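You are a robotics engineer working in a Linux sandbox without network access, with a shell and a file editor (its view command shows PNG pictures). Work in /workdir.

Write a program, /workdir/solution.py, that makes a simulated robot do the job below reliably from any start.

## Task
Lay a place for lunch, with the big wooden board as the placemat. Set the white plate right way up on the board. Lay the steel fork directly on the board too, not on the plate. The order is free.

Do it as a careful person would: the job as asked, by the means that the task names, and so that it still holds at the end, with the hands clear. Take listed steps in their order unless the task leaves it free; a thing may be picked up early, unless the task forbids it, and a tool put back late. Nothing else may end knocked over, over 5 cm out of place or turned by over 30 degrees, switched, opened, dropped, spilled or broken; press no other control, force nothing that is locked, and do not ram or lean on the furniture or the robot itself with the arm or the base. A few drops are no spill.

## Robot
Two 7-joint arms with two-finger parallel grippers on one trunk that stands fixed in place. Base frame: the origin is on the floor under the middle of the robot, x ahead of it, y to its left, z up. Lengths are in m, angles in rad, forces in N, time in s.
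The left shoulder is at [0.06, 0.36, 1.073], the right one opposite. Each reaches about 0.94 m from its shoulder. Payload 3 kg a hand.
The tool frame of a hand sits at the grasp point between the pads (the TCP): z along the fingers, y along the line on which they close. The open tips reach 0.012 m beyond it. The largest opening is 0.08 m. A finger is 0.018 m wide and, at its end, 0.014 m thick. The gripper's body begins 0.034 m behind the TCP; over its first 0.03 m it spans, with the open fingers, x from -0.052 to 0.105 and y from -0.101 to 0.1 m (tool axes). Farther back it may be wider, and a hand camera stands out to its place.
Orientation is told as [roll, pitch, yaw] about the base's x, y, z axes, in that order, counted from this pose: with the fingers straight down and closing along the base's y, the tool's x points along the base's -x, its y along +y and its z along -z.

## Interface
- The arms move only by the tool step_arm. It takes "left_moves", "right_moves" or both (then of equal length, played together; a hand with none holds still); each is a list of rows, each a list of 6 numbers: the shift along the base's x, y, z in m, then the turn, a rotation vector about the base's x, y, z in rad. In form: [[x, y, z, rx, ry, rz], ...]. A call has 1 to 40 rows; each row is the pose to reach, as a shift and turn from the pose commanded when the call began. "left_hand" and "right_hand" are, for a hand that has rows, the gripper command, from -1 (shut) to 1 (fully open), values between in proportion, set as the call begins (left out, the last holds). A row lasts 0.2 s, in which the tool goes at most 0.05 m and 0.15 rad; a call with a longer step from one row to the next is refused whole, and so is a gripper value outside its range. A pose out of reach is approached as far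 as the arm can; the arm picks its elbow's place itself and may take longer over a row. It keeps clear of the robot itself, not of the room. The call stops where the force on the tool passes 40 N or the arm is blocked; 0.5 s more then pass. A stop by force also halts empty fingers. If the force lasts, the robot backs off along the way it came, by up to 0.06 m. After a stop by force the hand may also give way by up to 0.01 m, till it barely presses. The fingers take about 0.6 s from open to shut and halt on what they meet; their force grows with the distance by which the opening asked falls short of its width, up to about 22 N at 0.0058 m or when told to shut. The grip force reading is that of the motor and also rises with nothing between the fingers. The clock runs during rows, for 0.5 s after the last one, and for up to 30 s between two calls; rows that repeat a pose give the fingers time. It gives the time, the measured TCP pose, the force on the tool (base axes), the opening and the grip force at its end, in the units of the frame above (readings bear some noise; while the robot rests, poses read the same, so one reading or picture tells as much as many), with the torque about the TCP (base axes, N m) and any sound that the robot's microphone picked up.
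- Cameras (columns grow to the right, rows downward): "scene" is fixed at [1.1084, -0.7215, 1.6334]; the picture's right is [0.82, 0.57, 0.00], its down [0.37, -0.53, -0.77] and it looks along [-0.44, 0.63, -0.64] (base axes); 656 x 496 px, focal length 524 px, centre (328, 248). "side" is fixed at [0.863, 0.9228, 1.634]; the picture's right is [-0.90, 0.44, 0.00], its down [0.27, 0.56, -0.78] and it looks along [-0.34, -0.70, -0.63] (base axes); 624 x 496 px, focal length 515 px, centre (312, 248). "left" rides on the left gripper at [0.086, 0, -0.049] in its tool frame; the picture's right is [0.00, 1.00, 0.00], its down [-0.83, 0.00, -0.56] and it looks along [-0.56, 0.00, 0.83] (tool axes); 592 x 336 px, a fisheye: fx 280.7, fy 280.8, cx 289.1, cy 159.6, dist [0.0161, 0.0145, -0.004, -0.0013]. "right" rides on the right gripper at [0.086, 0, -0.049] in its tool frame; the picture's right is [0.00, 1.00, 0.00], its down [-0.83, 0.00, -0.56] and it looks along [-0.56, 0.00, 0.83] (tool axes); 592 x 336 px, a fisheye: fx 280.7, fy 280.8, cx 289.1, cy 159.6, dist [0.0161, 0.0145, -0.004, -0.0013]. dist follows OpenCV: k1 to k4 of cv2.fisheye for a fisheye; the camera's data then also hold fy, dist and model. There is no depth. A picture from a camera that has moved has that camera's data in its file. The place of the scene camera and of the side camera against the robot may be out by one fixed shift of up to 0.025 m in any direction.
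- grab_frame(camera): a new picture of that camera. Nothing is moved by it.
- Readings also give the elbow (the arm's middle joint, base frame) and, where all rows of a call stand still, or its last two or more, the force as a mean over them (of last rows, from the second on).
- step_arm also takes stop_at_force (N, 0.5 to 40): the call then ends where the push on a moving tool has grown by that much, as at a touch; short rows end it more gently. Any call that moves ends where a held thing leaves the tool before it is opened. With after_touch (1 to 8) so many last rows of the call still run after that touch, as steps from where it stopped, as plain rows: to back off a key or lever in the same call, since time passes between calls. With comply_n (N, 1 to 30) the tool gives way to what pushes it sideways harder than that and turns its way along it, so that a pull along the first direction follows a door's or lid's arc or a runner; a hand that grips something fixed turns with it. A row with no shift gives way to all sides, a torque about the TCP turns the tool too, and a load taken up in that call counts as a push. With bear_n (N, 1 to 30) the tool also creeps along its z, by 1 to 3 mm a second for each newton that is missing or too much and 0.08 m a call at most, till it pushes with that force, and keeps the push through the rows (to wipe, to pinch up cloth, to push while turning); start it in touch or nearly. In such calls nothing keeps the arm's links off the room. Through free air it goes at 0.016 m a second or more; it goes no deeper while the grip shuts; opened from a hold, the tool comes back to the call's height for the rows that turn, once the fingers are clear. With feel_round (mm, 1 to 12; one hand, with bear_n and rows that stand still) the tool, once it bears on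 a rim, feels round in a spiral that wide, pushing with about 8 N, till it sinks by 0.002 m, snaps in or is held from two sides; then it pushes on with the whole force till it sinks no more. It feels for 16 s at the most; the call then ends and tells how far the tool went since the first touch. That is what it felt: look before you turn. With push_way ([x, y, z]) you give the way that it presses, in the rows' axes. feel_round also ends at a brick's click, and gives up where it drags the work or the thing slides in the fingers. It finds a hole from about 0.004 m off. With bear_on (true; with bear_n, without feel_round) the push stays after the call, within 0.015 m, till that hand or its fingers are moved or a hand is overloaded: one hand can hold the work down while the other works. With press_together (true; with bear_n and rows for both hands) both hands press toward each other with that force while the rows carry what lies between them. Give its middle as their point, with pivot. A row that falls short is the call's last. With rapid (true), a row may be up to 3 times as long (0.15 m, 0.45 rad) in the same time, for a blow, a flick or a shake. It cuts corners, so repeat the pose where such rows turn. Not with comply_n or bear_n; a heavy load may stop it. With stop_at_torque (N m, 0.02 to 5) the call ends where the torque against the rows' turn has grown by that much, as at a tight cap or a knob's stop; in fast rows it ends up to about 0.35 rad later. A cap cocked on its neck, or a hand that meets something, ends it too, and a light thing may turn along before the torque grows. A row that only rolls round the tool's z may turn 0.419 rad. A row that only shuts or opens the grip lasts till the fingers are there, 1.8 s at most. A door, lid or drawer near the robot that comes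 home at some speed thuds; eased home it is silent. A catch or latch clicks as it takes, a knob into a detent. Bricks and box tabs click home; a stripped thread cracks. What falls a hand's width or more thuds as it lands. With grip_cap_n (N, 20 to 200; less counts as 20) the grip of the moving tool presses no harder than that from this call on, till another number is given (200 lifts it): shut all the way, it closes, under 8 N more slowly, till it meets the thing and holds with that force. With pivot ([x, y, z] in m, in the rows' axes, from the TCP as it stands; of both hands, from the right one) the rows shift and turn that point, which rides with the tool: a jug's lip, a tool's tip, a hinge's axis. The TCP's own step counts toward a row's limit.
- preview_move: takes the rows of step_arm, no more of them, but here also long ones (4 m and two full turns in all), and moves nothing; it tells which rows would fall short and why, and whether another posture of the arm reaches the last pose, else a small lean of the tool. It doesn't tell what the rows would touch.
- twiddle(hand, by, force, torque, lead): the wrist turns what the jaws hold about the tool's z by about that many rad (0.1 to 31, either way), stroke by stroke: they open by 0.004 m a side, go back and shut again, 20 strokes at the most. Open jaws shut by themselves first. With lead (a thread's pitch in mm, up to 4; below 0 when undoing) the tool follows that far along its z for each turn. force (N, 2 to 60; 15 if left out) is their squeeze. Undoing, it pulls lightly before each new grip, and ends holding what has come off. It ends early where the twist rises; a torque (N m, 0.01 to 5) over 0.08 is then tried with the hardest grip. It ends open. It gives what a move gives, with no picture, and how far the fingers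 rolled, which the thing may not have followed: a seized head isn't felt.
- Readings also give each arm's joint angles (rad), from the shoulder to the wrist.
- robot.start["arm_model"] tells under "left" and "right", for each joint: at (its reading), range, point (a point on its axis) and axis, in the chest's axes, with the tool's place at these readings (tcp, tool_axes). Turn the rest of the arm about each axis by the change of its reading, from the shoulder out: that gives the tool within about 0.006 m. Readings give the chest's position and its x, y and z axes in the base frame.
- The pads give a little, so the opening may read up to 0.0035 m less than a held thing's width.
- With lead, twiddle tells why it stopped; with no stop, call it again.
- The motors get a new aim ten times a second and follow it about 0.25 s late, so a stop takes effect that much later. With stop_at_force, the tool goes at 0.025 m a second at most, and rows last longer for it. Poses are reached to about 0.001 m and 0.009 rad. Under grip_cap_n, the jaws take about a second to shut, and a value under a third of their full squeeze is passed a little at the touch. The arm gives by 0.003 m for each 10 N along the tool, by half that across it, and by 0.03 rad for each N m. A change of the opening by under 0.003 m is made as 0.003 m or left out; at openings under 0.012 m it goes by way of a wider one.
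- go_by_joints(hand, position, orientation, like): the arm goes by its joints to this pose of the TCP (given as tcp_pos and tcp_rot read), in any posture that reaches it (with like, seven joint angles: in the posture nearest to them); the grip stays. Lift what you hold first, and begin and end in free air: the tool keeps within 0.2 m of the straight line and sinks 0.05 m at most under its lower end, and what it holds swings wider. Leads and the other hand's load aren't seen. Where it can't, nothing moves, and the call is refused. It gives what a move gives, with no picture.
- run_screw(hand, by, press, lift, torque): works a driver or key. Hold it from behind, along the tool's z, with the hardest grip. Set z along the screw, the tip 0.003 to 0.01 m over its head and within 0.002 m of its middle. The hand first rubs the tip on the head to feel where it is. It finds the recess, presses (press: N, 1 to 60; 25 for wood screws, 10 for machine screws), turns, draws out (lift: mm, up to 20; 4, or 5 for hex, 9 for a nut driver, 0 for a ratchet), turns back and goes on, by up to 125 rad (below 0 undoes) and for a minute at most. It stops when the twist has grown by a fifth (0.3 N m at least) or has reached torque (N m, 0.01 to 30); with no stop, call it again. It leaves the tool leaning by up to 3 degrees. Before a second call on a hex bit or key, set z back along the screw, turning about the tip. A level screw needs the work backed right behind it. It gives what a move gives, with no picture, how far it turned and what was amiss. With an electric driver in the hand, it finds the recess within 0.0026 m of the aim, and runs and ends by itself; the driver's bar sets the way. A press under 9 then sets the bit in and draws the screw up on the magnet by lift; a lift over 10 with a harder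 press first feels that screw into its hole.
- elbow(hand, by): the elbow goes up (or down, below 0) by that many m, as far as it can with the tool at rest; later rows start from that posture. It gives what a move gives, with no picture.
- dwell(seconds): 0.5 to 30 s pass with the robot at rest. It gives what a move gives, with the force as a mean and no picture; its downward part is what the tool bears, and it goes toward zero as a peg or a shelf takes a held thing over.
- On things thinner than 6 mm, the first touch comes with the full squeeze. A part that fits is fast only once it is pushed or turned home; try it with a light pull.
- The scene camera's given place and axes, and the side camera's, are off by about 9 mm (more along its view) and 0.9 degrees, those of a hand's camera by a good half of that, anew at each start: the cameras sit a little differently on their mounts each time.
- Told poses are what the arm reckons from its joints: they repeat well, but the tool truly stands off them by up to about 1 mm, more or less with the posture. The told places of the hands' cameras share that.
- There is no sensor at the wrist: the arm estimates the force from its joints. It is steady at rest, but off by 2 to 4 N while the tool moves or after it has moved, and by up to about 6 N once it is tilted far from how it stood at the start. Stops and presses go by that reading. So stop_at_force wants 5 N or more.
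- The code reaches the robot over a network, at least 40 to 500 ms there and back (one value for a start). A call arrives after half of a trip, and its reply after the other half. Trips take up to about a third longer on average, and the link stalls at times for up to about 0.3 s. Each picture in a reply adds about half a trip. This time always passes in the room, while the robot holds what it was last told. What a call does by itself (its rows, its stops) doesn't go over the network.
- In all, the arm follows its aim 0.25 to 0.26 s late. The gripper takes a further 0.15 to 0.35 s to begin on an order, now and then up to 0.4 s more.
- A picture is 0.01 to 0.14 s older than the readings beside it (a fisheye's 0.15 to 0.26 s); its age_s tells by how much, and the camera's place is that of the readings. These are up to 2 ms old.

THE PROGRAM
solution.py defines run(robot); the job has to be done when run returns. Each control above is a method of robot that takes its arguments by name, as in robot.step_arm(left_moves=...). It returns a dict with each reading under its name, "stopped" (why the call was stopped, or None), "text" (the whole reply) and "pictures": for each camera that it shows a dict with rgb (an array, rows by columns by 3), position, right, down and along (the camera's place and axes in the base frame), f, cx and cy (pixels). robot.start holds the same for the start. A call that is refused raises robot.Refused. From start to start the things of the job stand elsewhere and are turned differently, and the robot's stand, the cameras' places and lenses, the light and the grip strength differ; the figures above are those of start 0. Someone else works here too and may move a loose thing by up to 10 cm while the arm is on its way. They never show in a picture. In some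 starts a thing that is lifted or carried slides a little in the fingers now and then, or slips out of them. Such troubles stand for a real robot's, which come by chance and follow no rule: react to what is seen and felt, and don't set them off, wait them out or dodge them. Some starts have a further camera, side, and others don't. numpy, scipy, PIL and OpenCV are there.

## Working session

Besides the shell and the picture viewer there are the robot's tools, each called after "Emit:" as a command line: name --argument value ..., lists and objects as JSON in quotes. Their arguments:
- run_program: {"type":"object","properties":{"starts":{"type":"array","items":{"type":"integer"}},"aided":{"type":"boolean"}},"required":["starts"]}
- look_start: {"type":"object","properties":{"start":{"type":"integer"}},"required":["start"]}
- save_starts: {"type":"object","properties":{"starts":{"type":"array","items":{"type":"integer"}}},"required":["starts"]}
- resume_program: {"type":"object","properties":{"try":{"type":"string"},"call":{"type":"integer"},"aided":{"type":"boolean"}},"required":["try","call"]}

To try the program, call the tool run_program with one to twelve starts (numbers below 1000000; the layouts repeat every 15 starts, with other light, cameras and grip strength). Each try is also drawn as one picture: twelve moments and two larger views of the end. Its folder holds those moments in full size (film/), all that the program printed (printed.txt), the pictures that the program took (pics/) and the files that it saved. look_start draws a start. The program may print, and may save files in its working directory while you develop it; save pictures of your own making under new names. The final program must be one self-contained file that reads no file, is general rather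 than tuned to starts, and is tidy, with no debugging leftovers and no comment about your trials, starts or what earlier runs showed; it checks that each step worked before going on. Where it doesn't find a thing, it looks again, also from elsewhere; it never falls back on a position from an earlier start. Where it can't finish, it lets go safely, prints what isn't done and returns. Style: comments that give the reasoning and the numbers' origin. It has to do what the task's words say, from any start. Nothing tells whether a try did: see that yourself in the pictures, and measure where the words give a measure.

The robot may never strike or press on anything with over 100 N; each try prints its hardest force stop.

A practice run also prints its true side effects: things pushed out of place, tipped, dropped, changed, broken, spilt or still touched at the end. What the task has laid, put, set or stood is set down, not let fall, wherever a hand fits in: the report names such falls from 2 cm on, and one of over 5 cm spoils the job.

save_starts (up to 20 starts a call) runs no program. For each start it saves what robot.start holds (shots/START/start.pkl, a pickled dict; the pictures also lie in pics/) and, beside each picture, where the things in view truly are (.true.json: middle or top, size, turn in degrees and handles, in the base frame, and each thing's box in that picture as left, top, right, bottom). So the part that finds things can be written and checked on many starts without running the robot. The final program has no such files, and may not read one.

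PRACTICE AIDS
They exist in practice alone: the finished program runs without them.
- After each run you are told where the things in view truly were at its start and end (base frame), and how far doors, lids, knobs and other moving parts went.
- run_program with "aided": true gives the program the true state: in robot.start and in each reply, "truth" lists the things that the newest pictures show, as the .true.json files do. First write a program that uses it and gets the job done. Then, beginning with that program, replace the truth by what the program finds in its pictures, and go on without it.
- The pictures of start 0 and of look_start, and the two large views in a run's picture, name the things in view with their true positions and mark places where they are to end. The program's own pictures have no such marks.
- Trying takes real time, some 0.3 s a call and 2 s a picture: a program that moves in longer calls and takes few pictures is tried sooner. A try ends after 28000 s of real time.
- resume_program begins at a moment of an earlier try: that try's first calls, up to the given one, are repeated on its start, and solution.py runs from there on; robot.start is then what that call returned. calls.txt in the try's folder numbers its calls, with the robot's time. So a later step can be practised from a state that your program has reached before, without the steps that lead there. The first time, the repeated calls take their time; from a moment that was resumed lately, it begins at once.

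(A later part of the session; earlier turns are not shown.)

View /workdir/tmp/a.png

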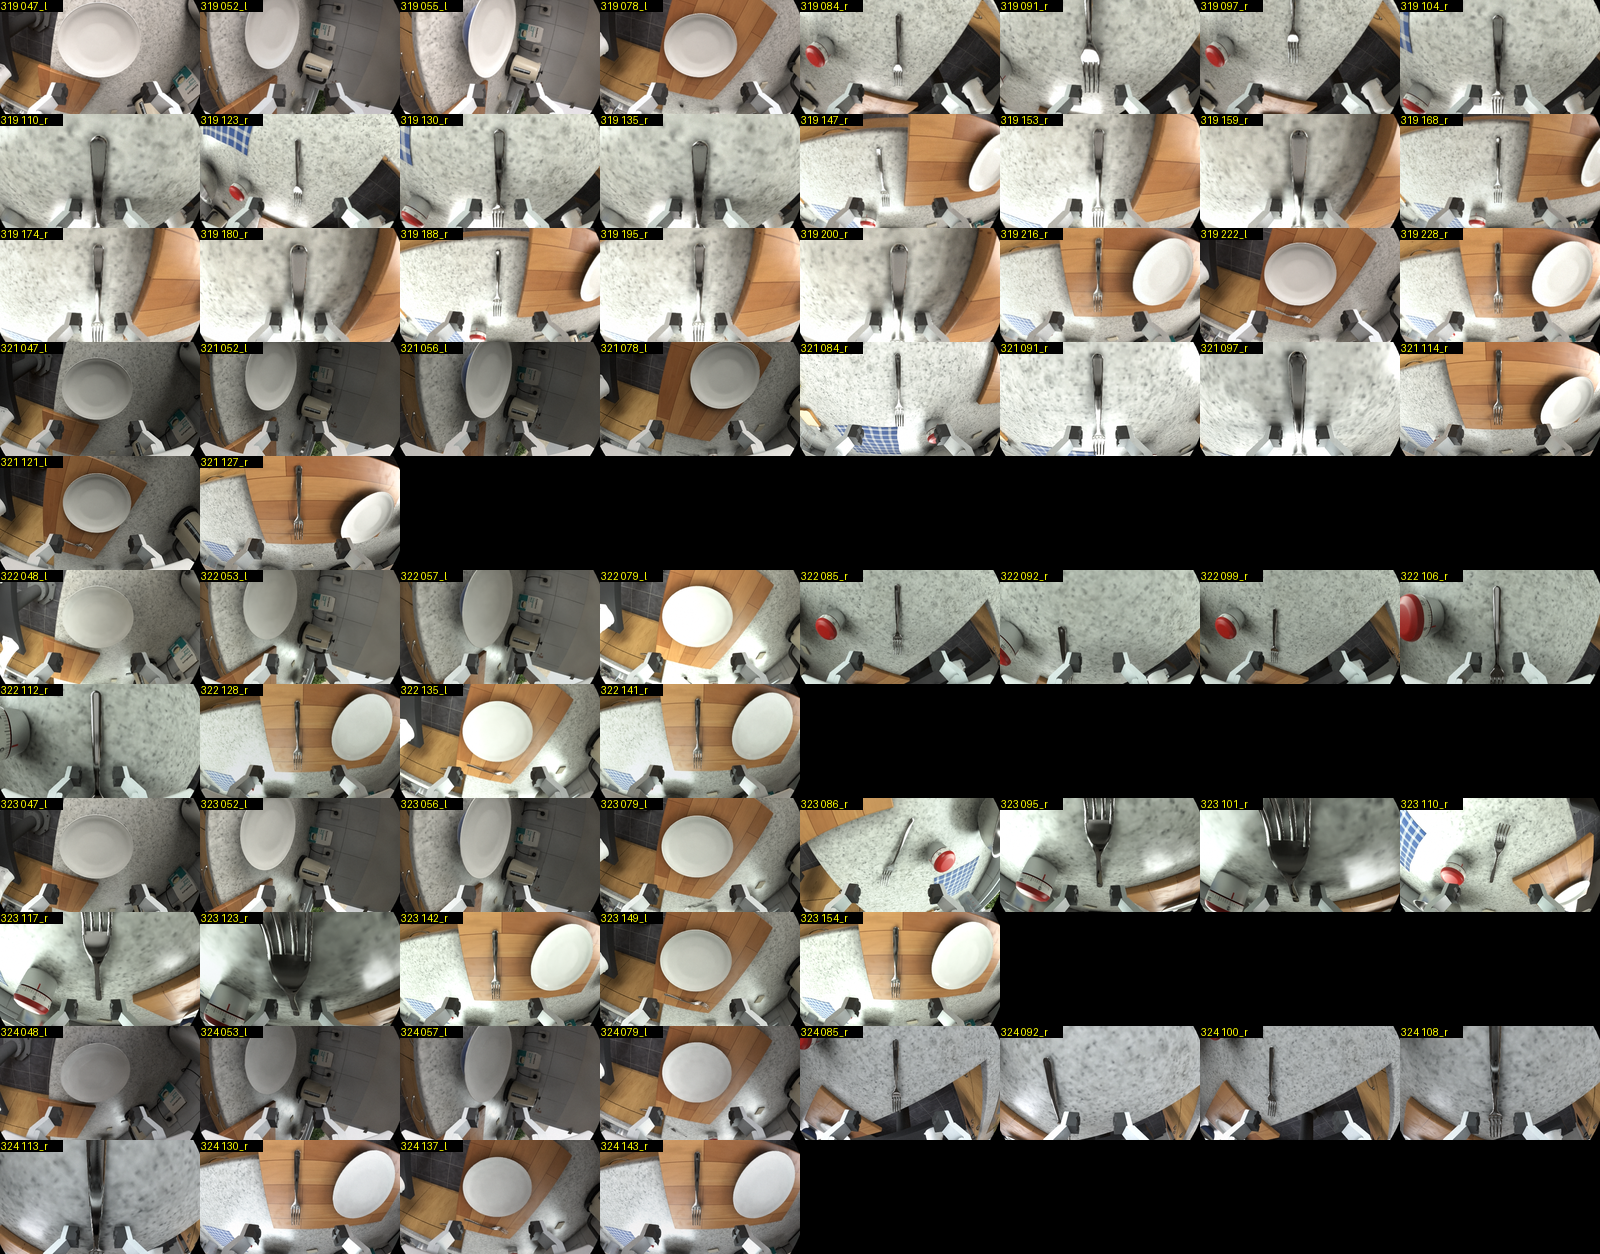

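View /workdir/tmp/b.png

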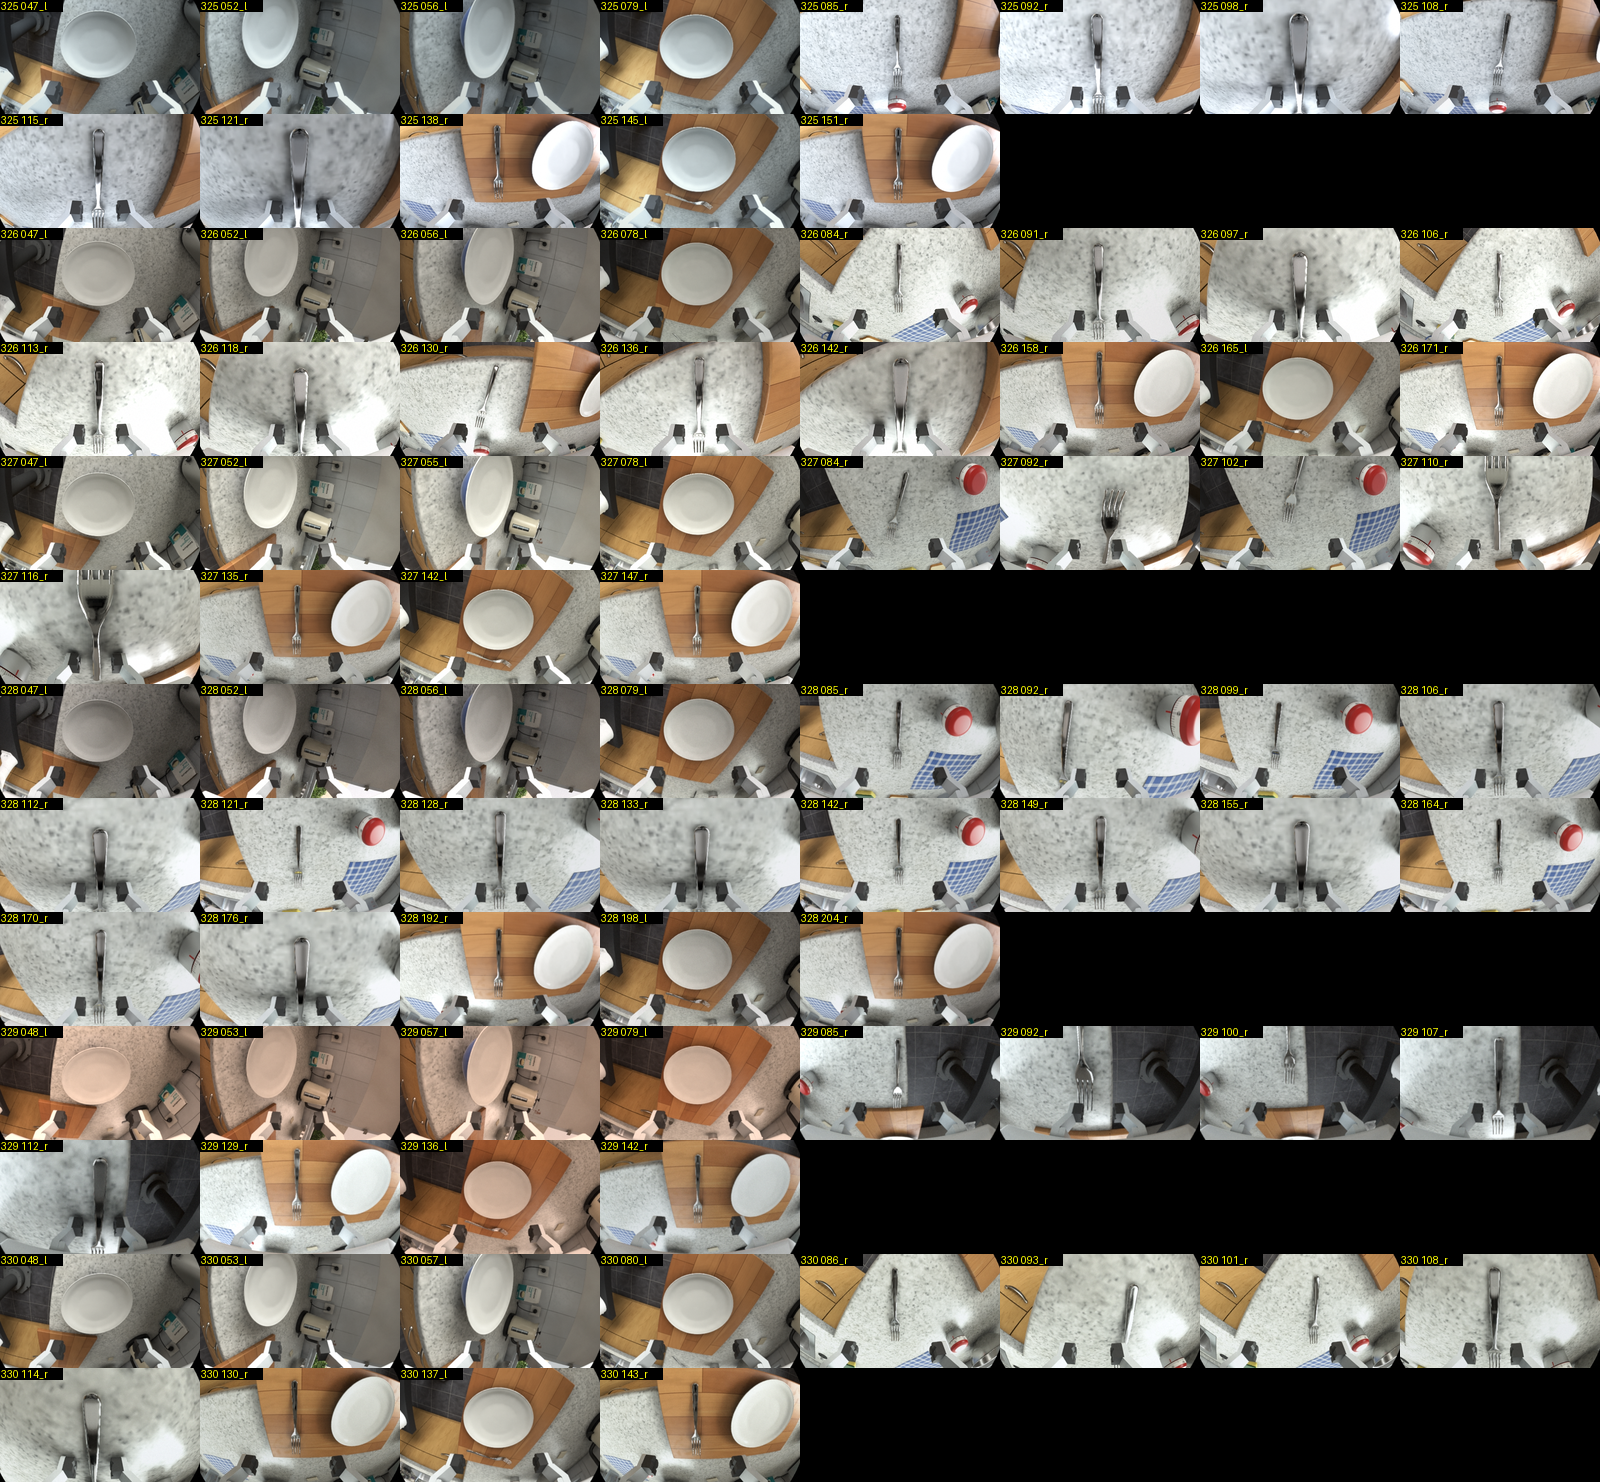

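View /workdir/runs/034_start321/film.png

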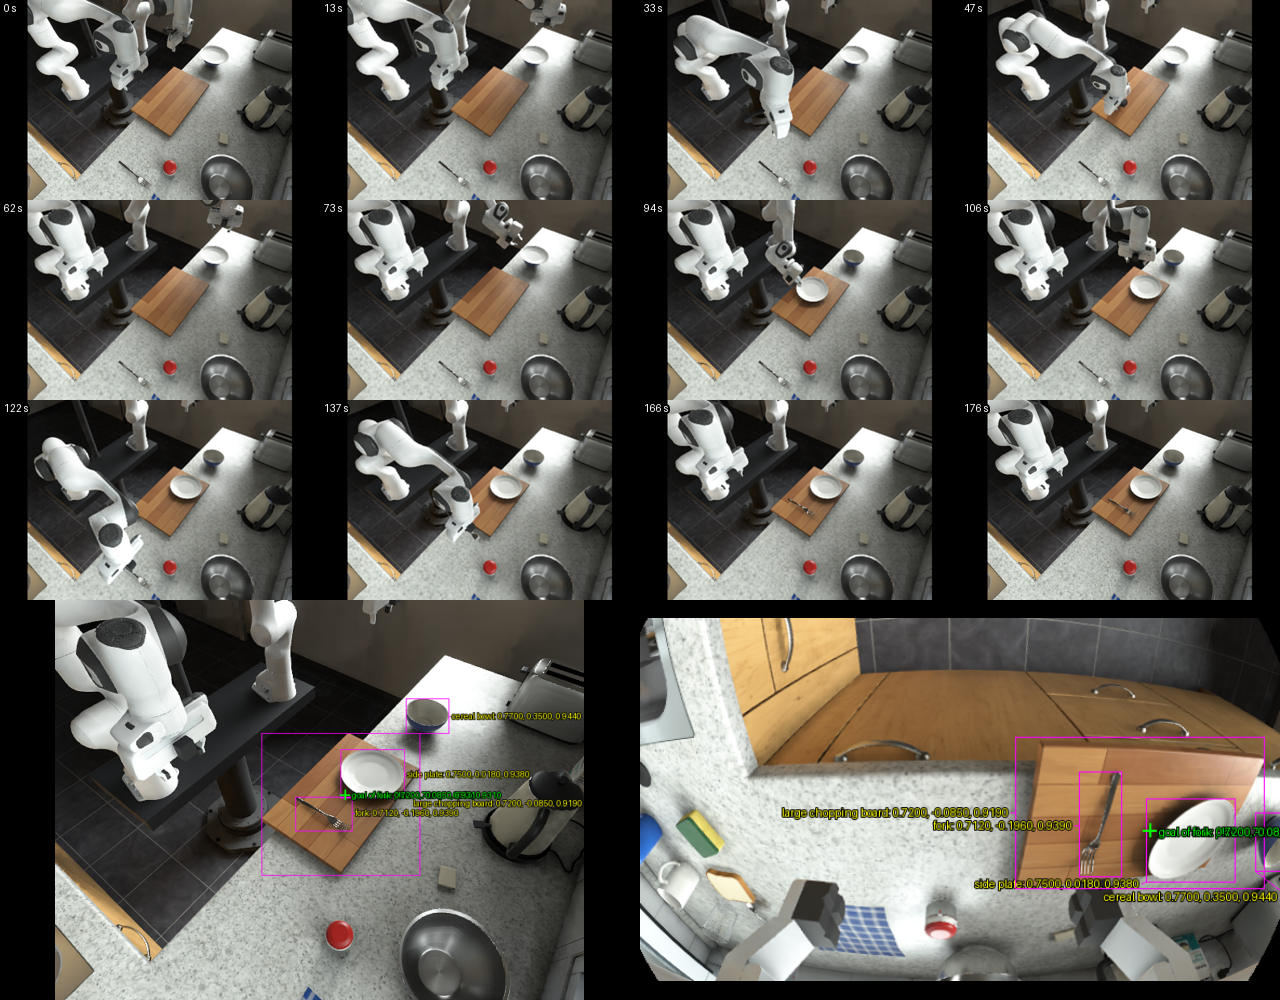

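```bash
cd /workdir; cmp solution.py runs/034_start330/solution.py && cmp solution.py runs/033_start307/solution.py && echo "solution.py is the file that ran 307-330"; grep -nE "^(import|from) " solution.py; grep -niE "open\(|pickle|truth|debug|trial|\bstart [0-9]|earlier run" solution.py; awk 'length>110' solution.py | wc -l
```

```text
solution.py is the file that ran 307-330
8:import itertools
10:import cv2
11:import numpy as np
12:from scipy.optimize import least_squares
13:from scipy.spatial.transform import Rotation
0
```

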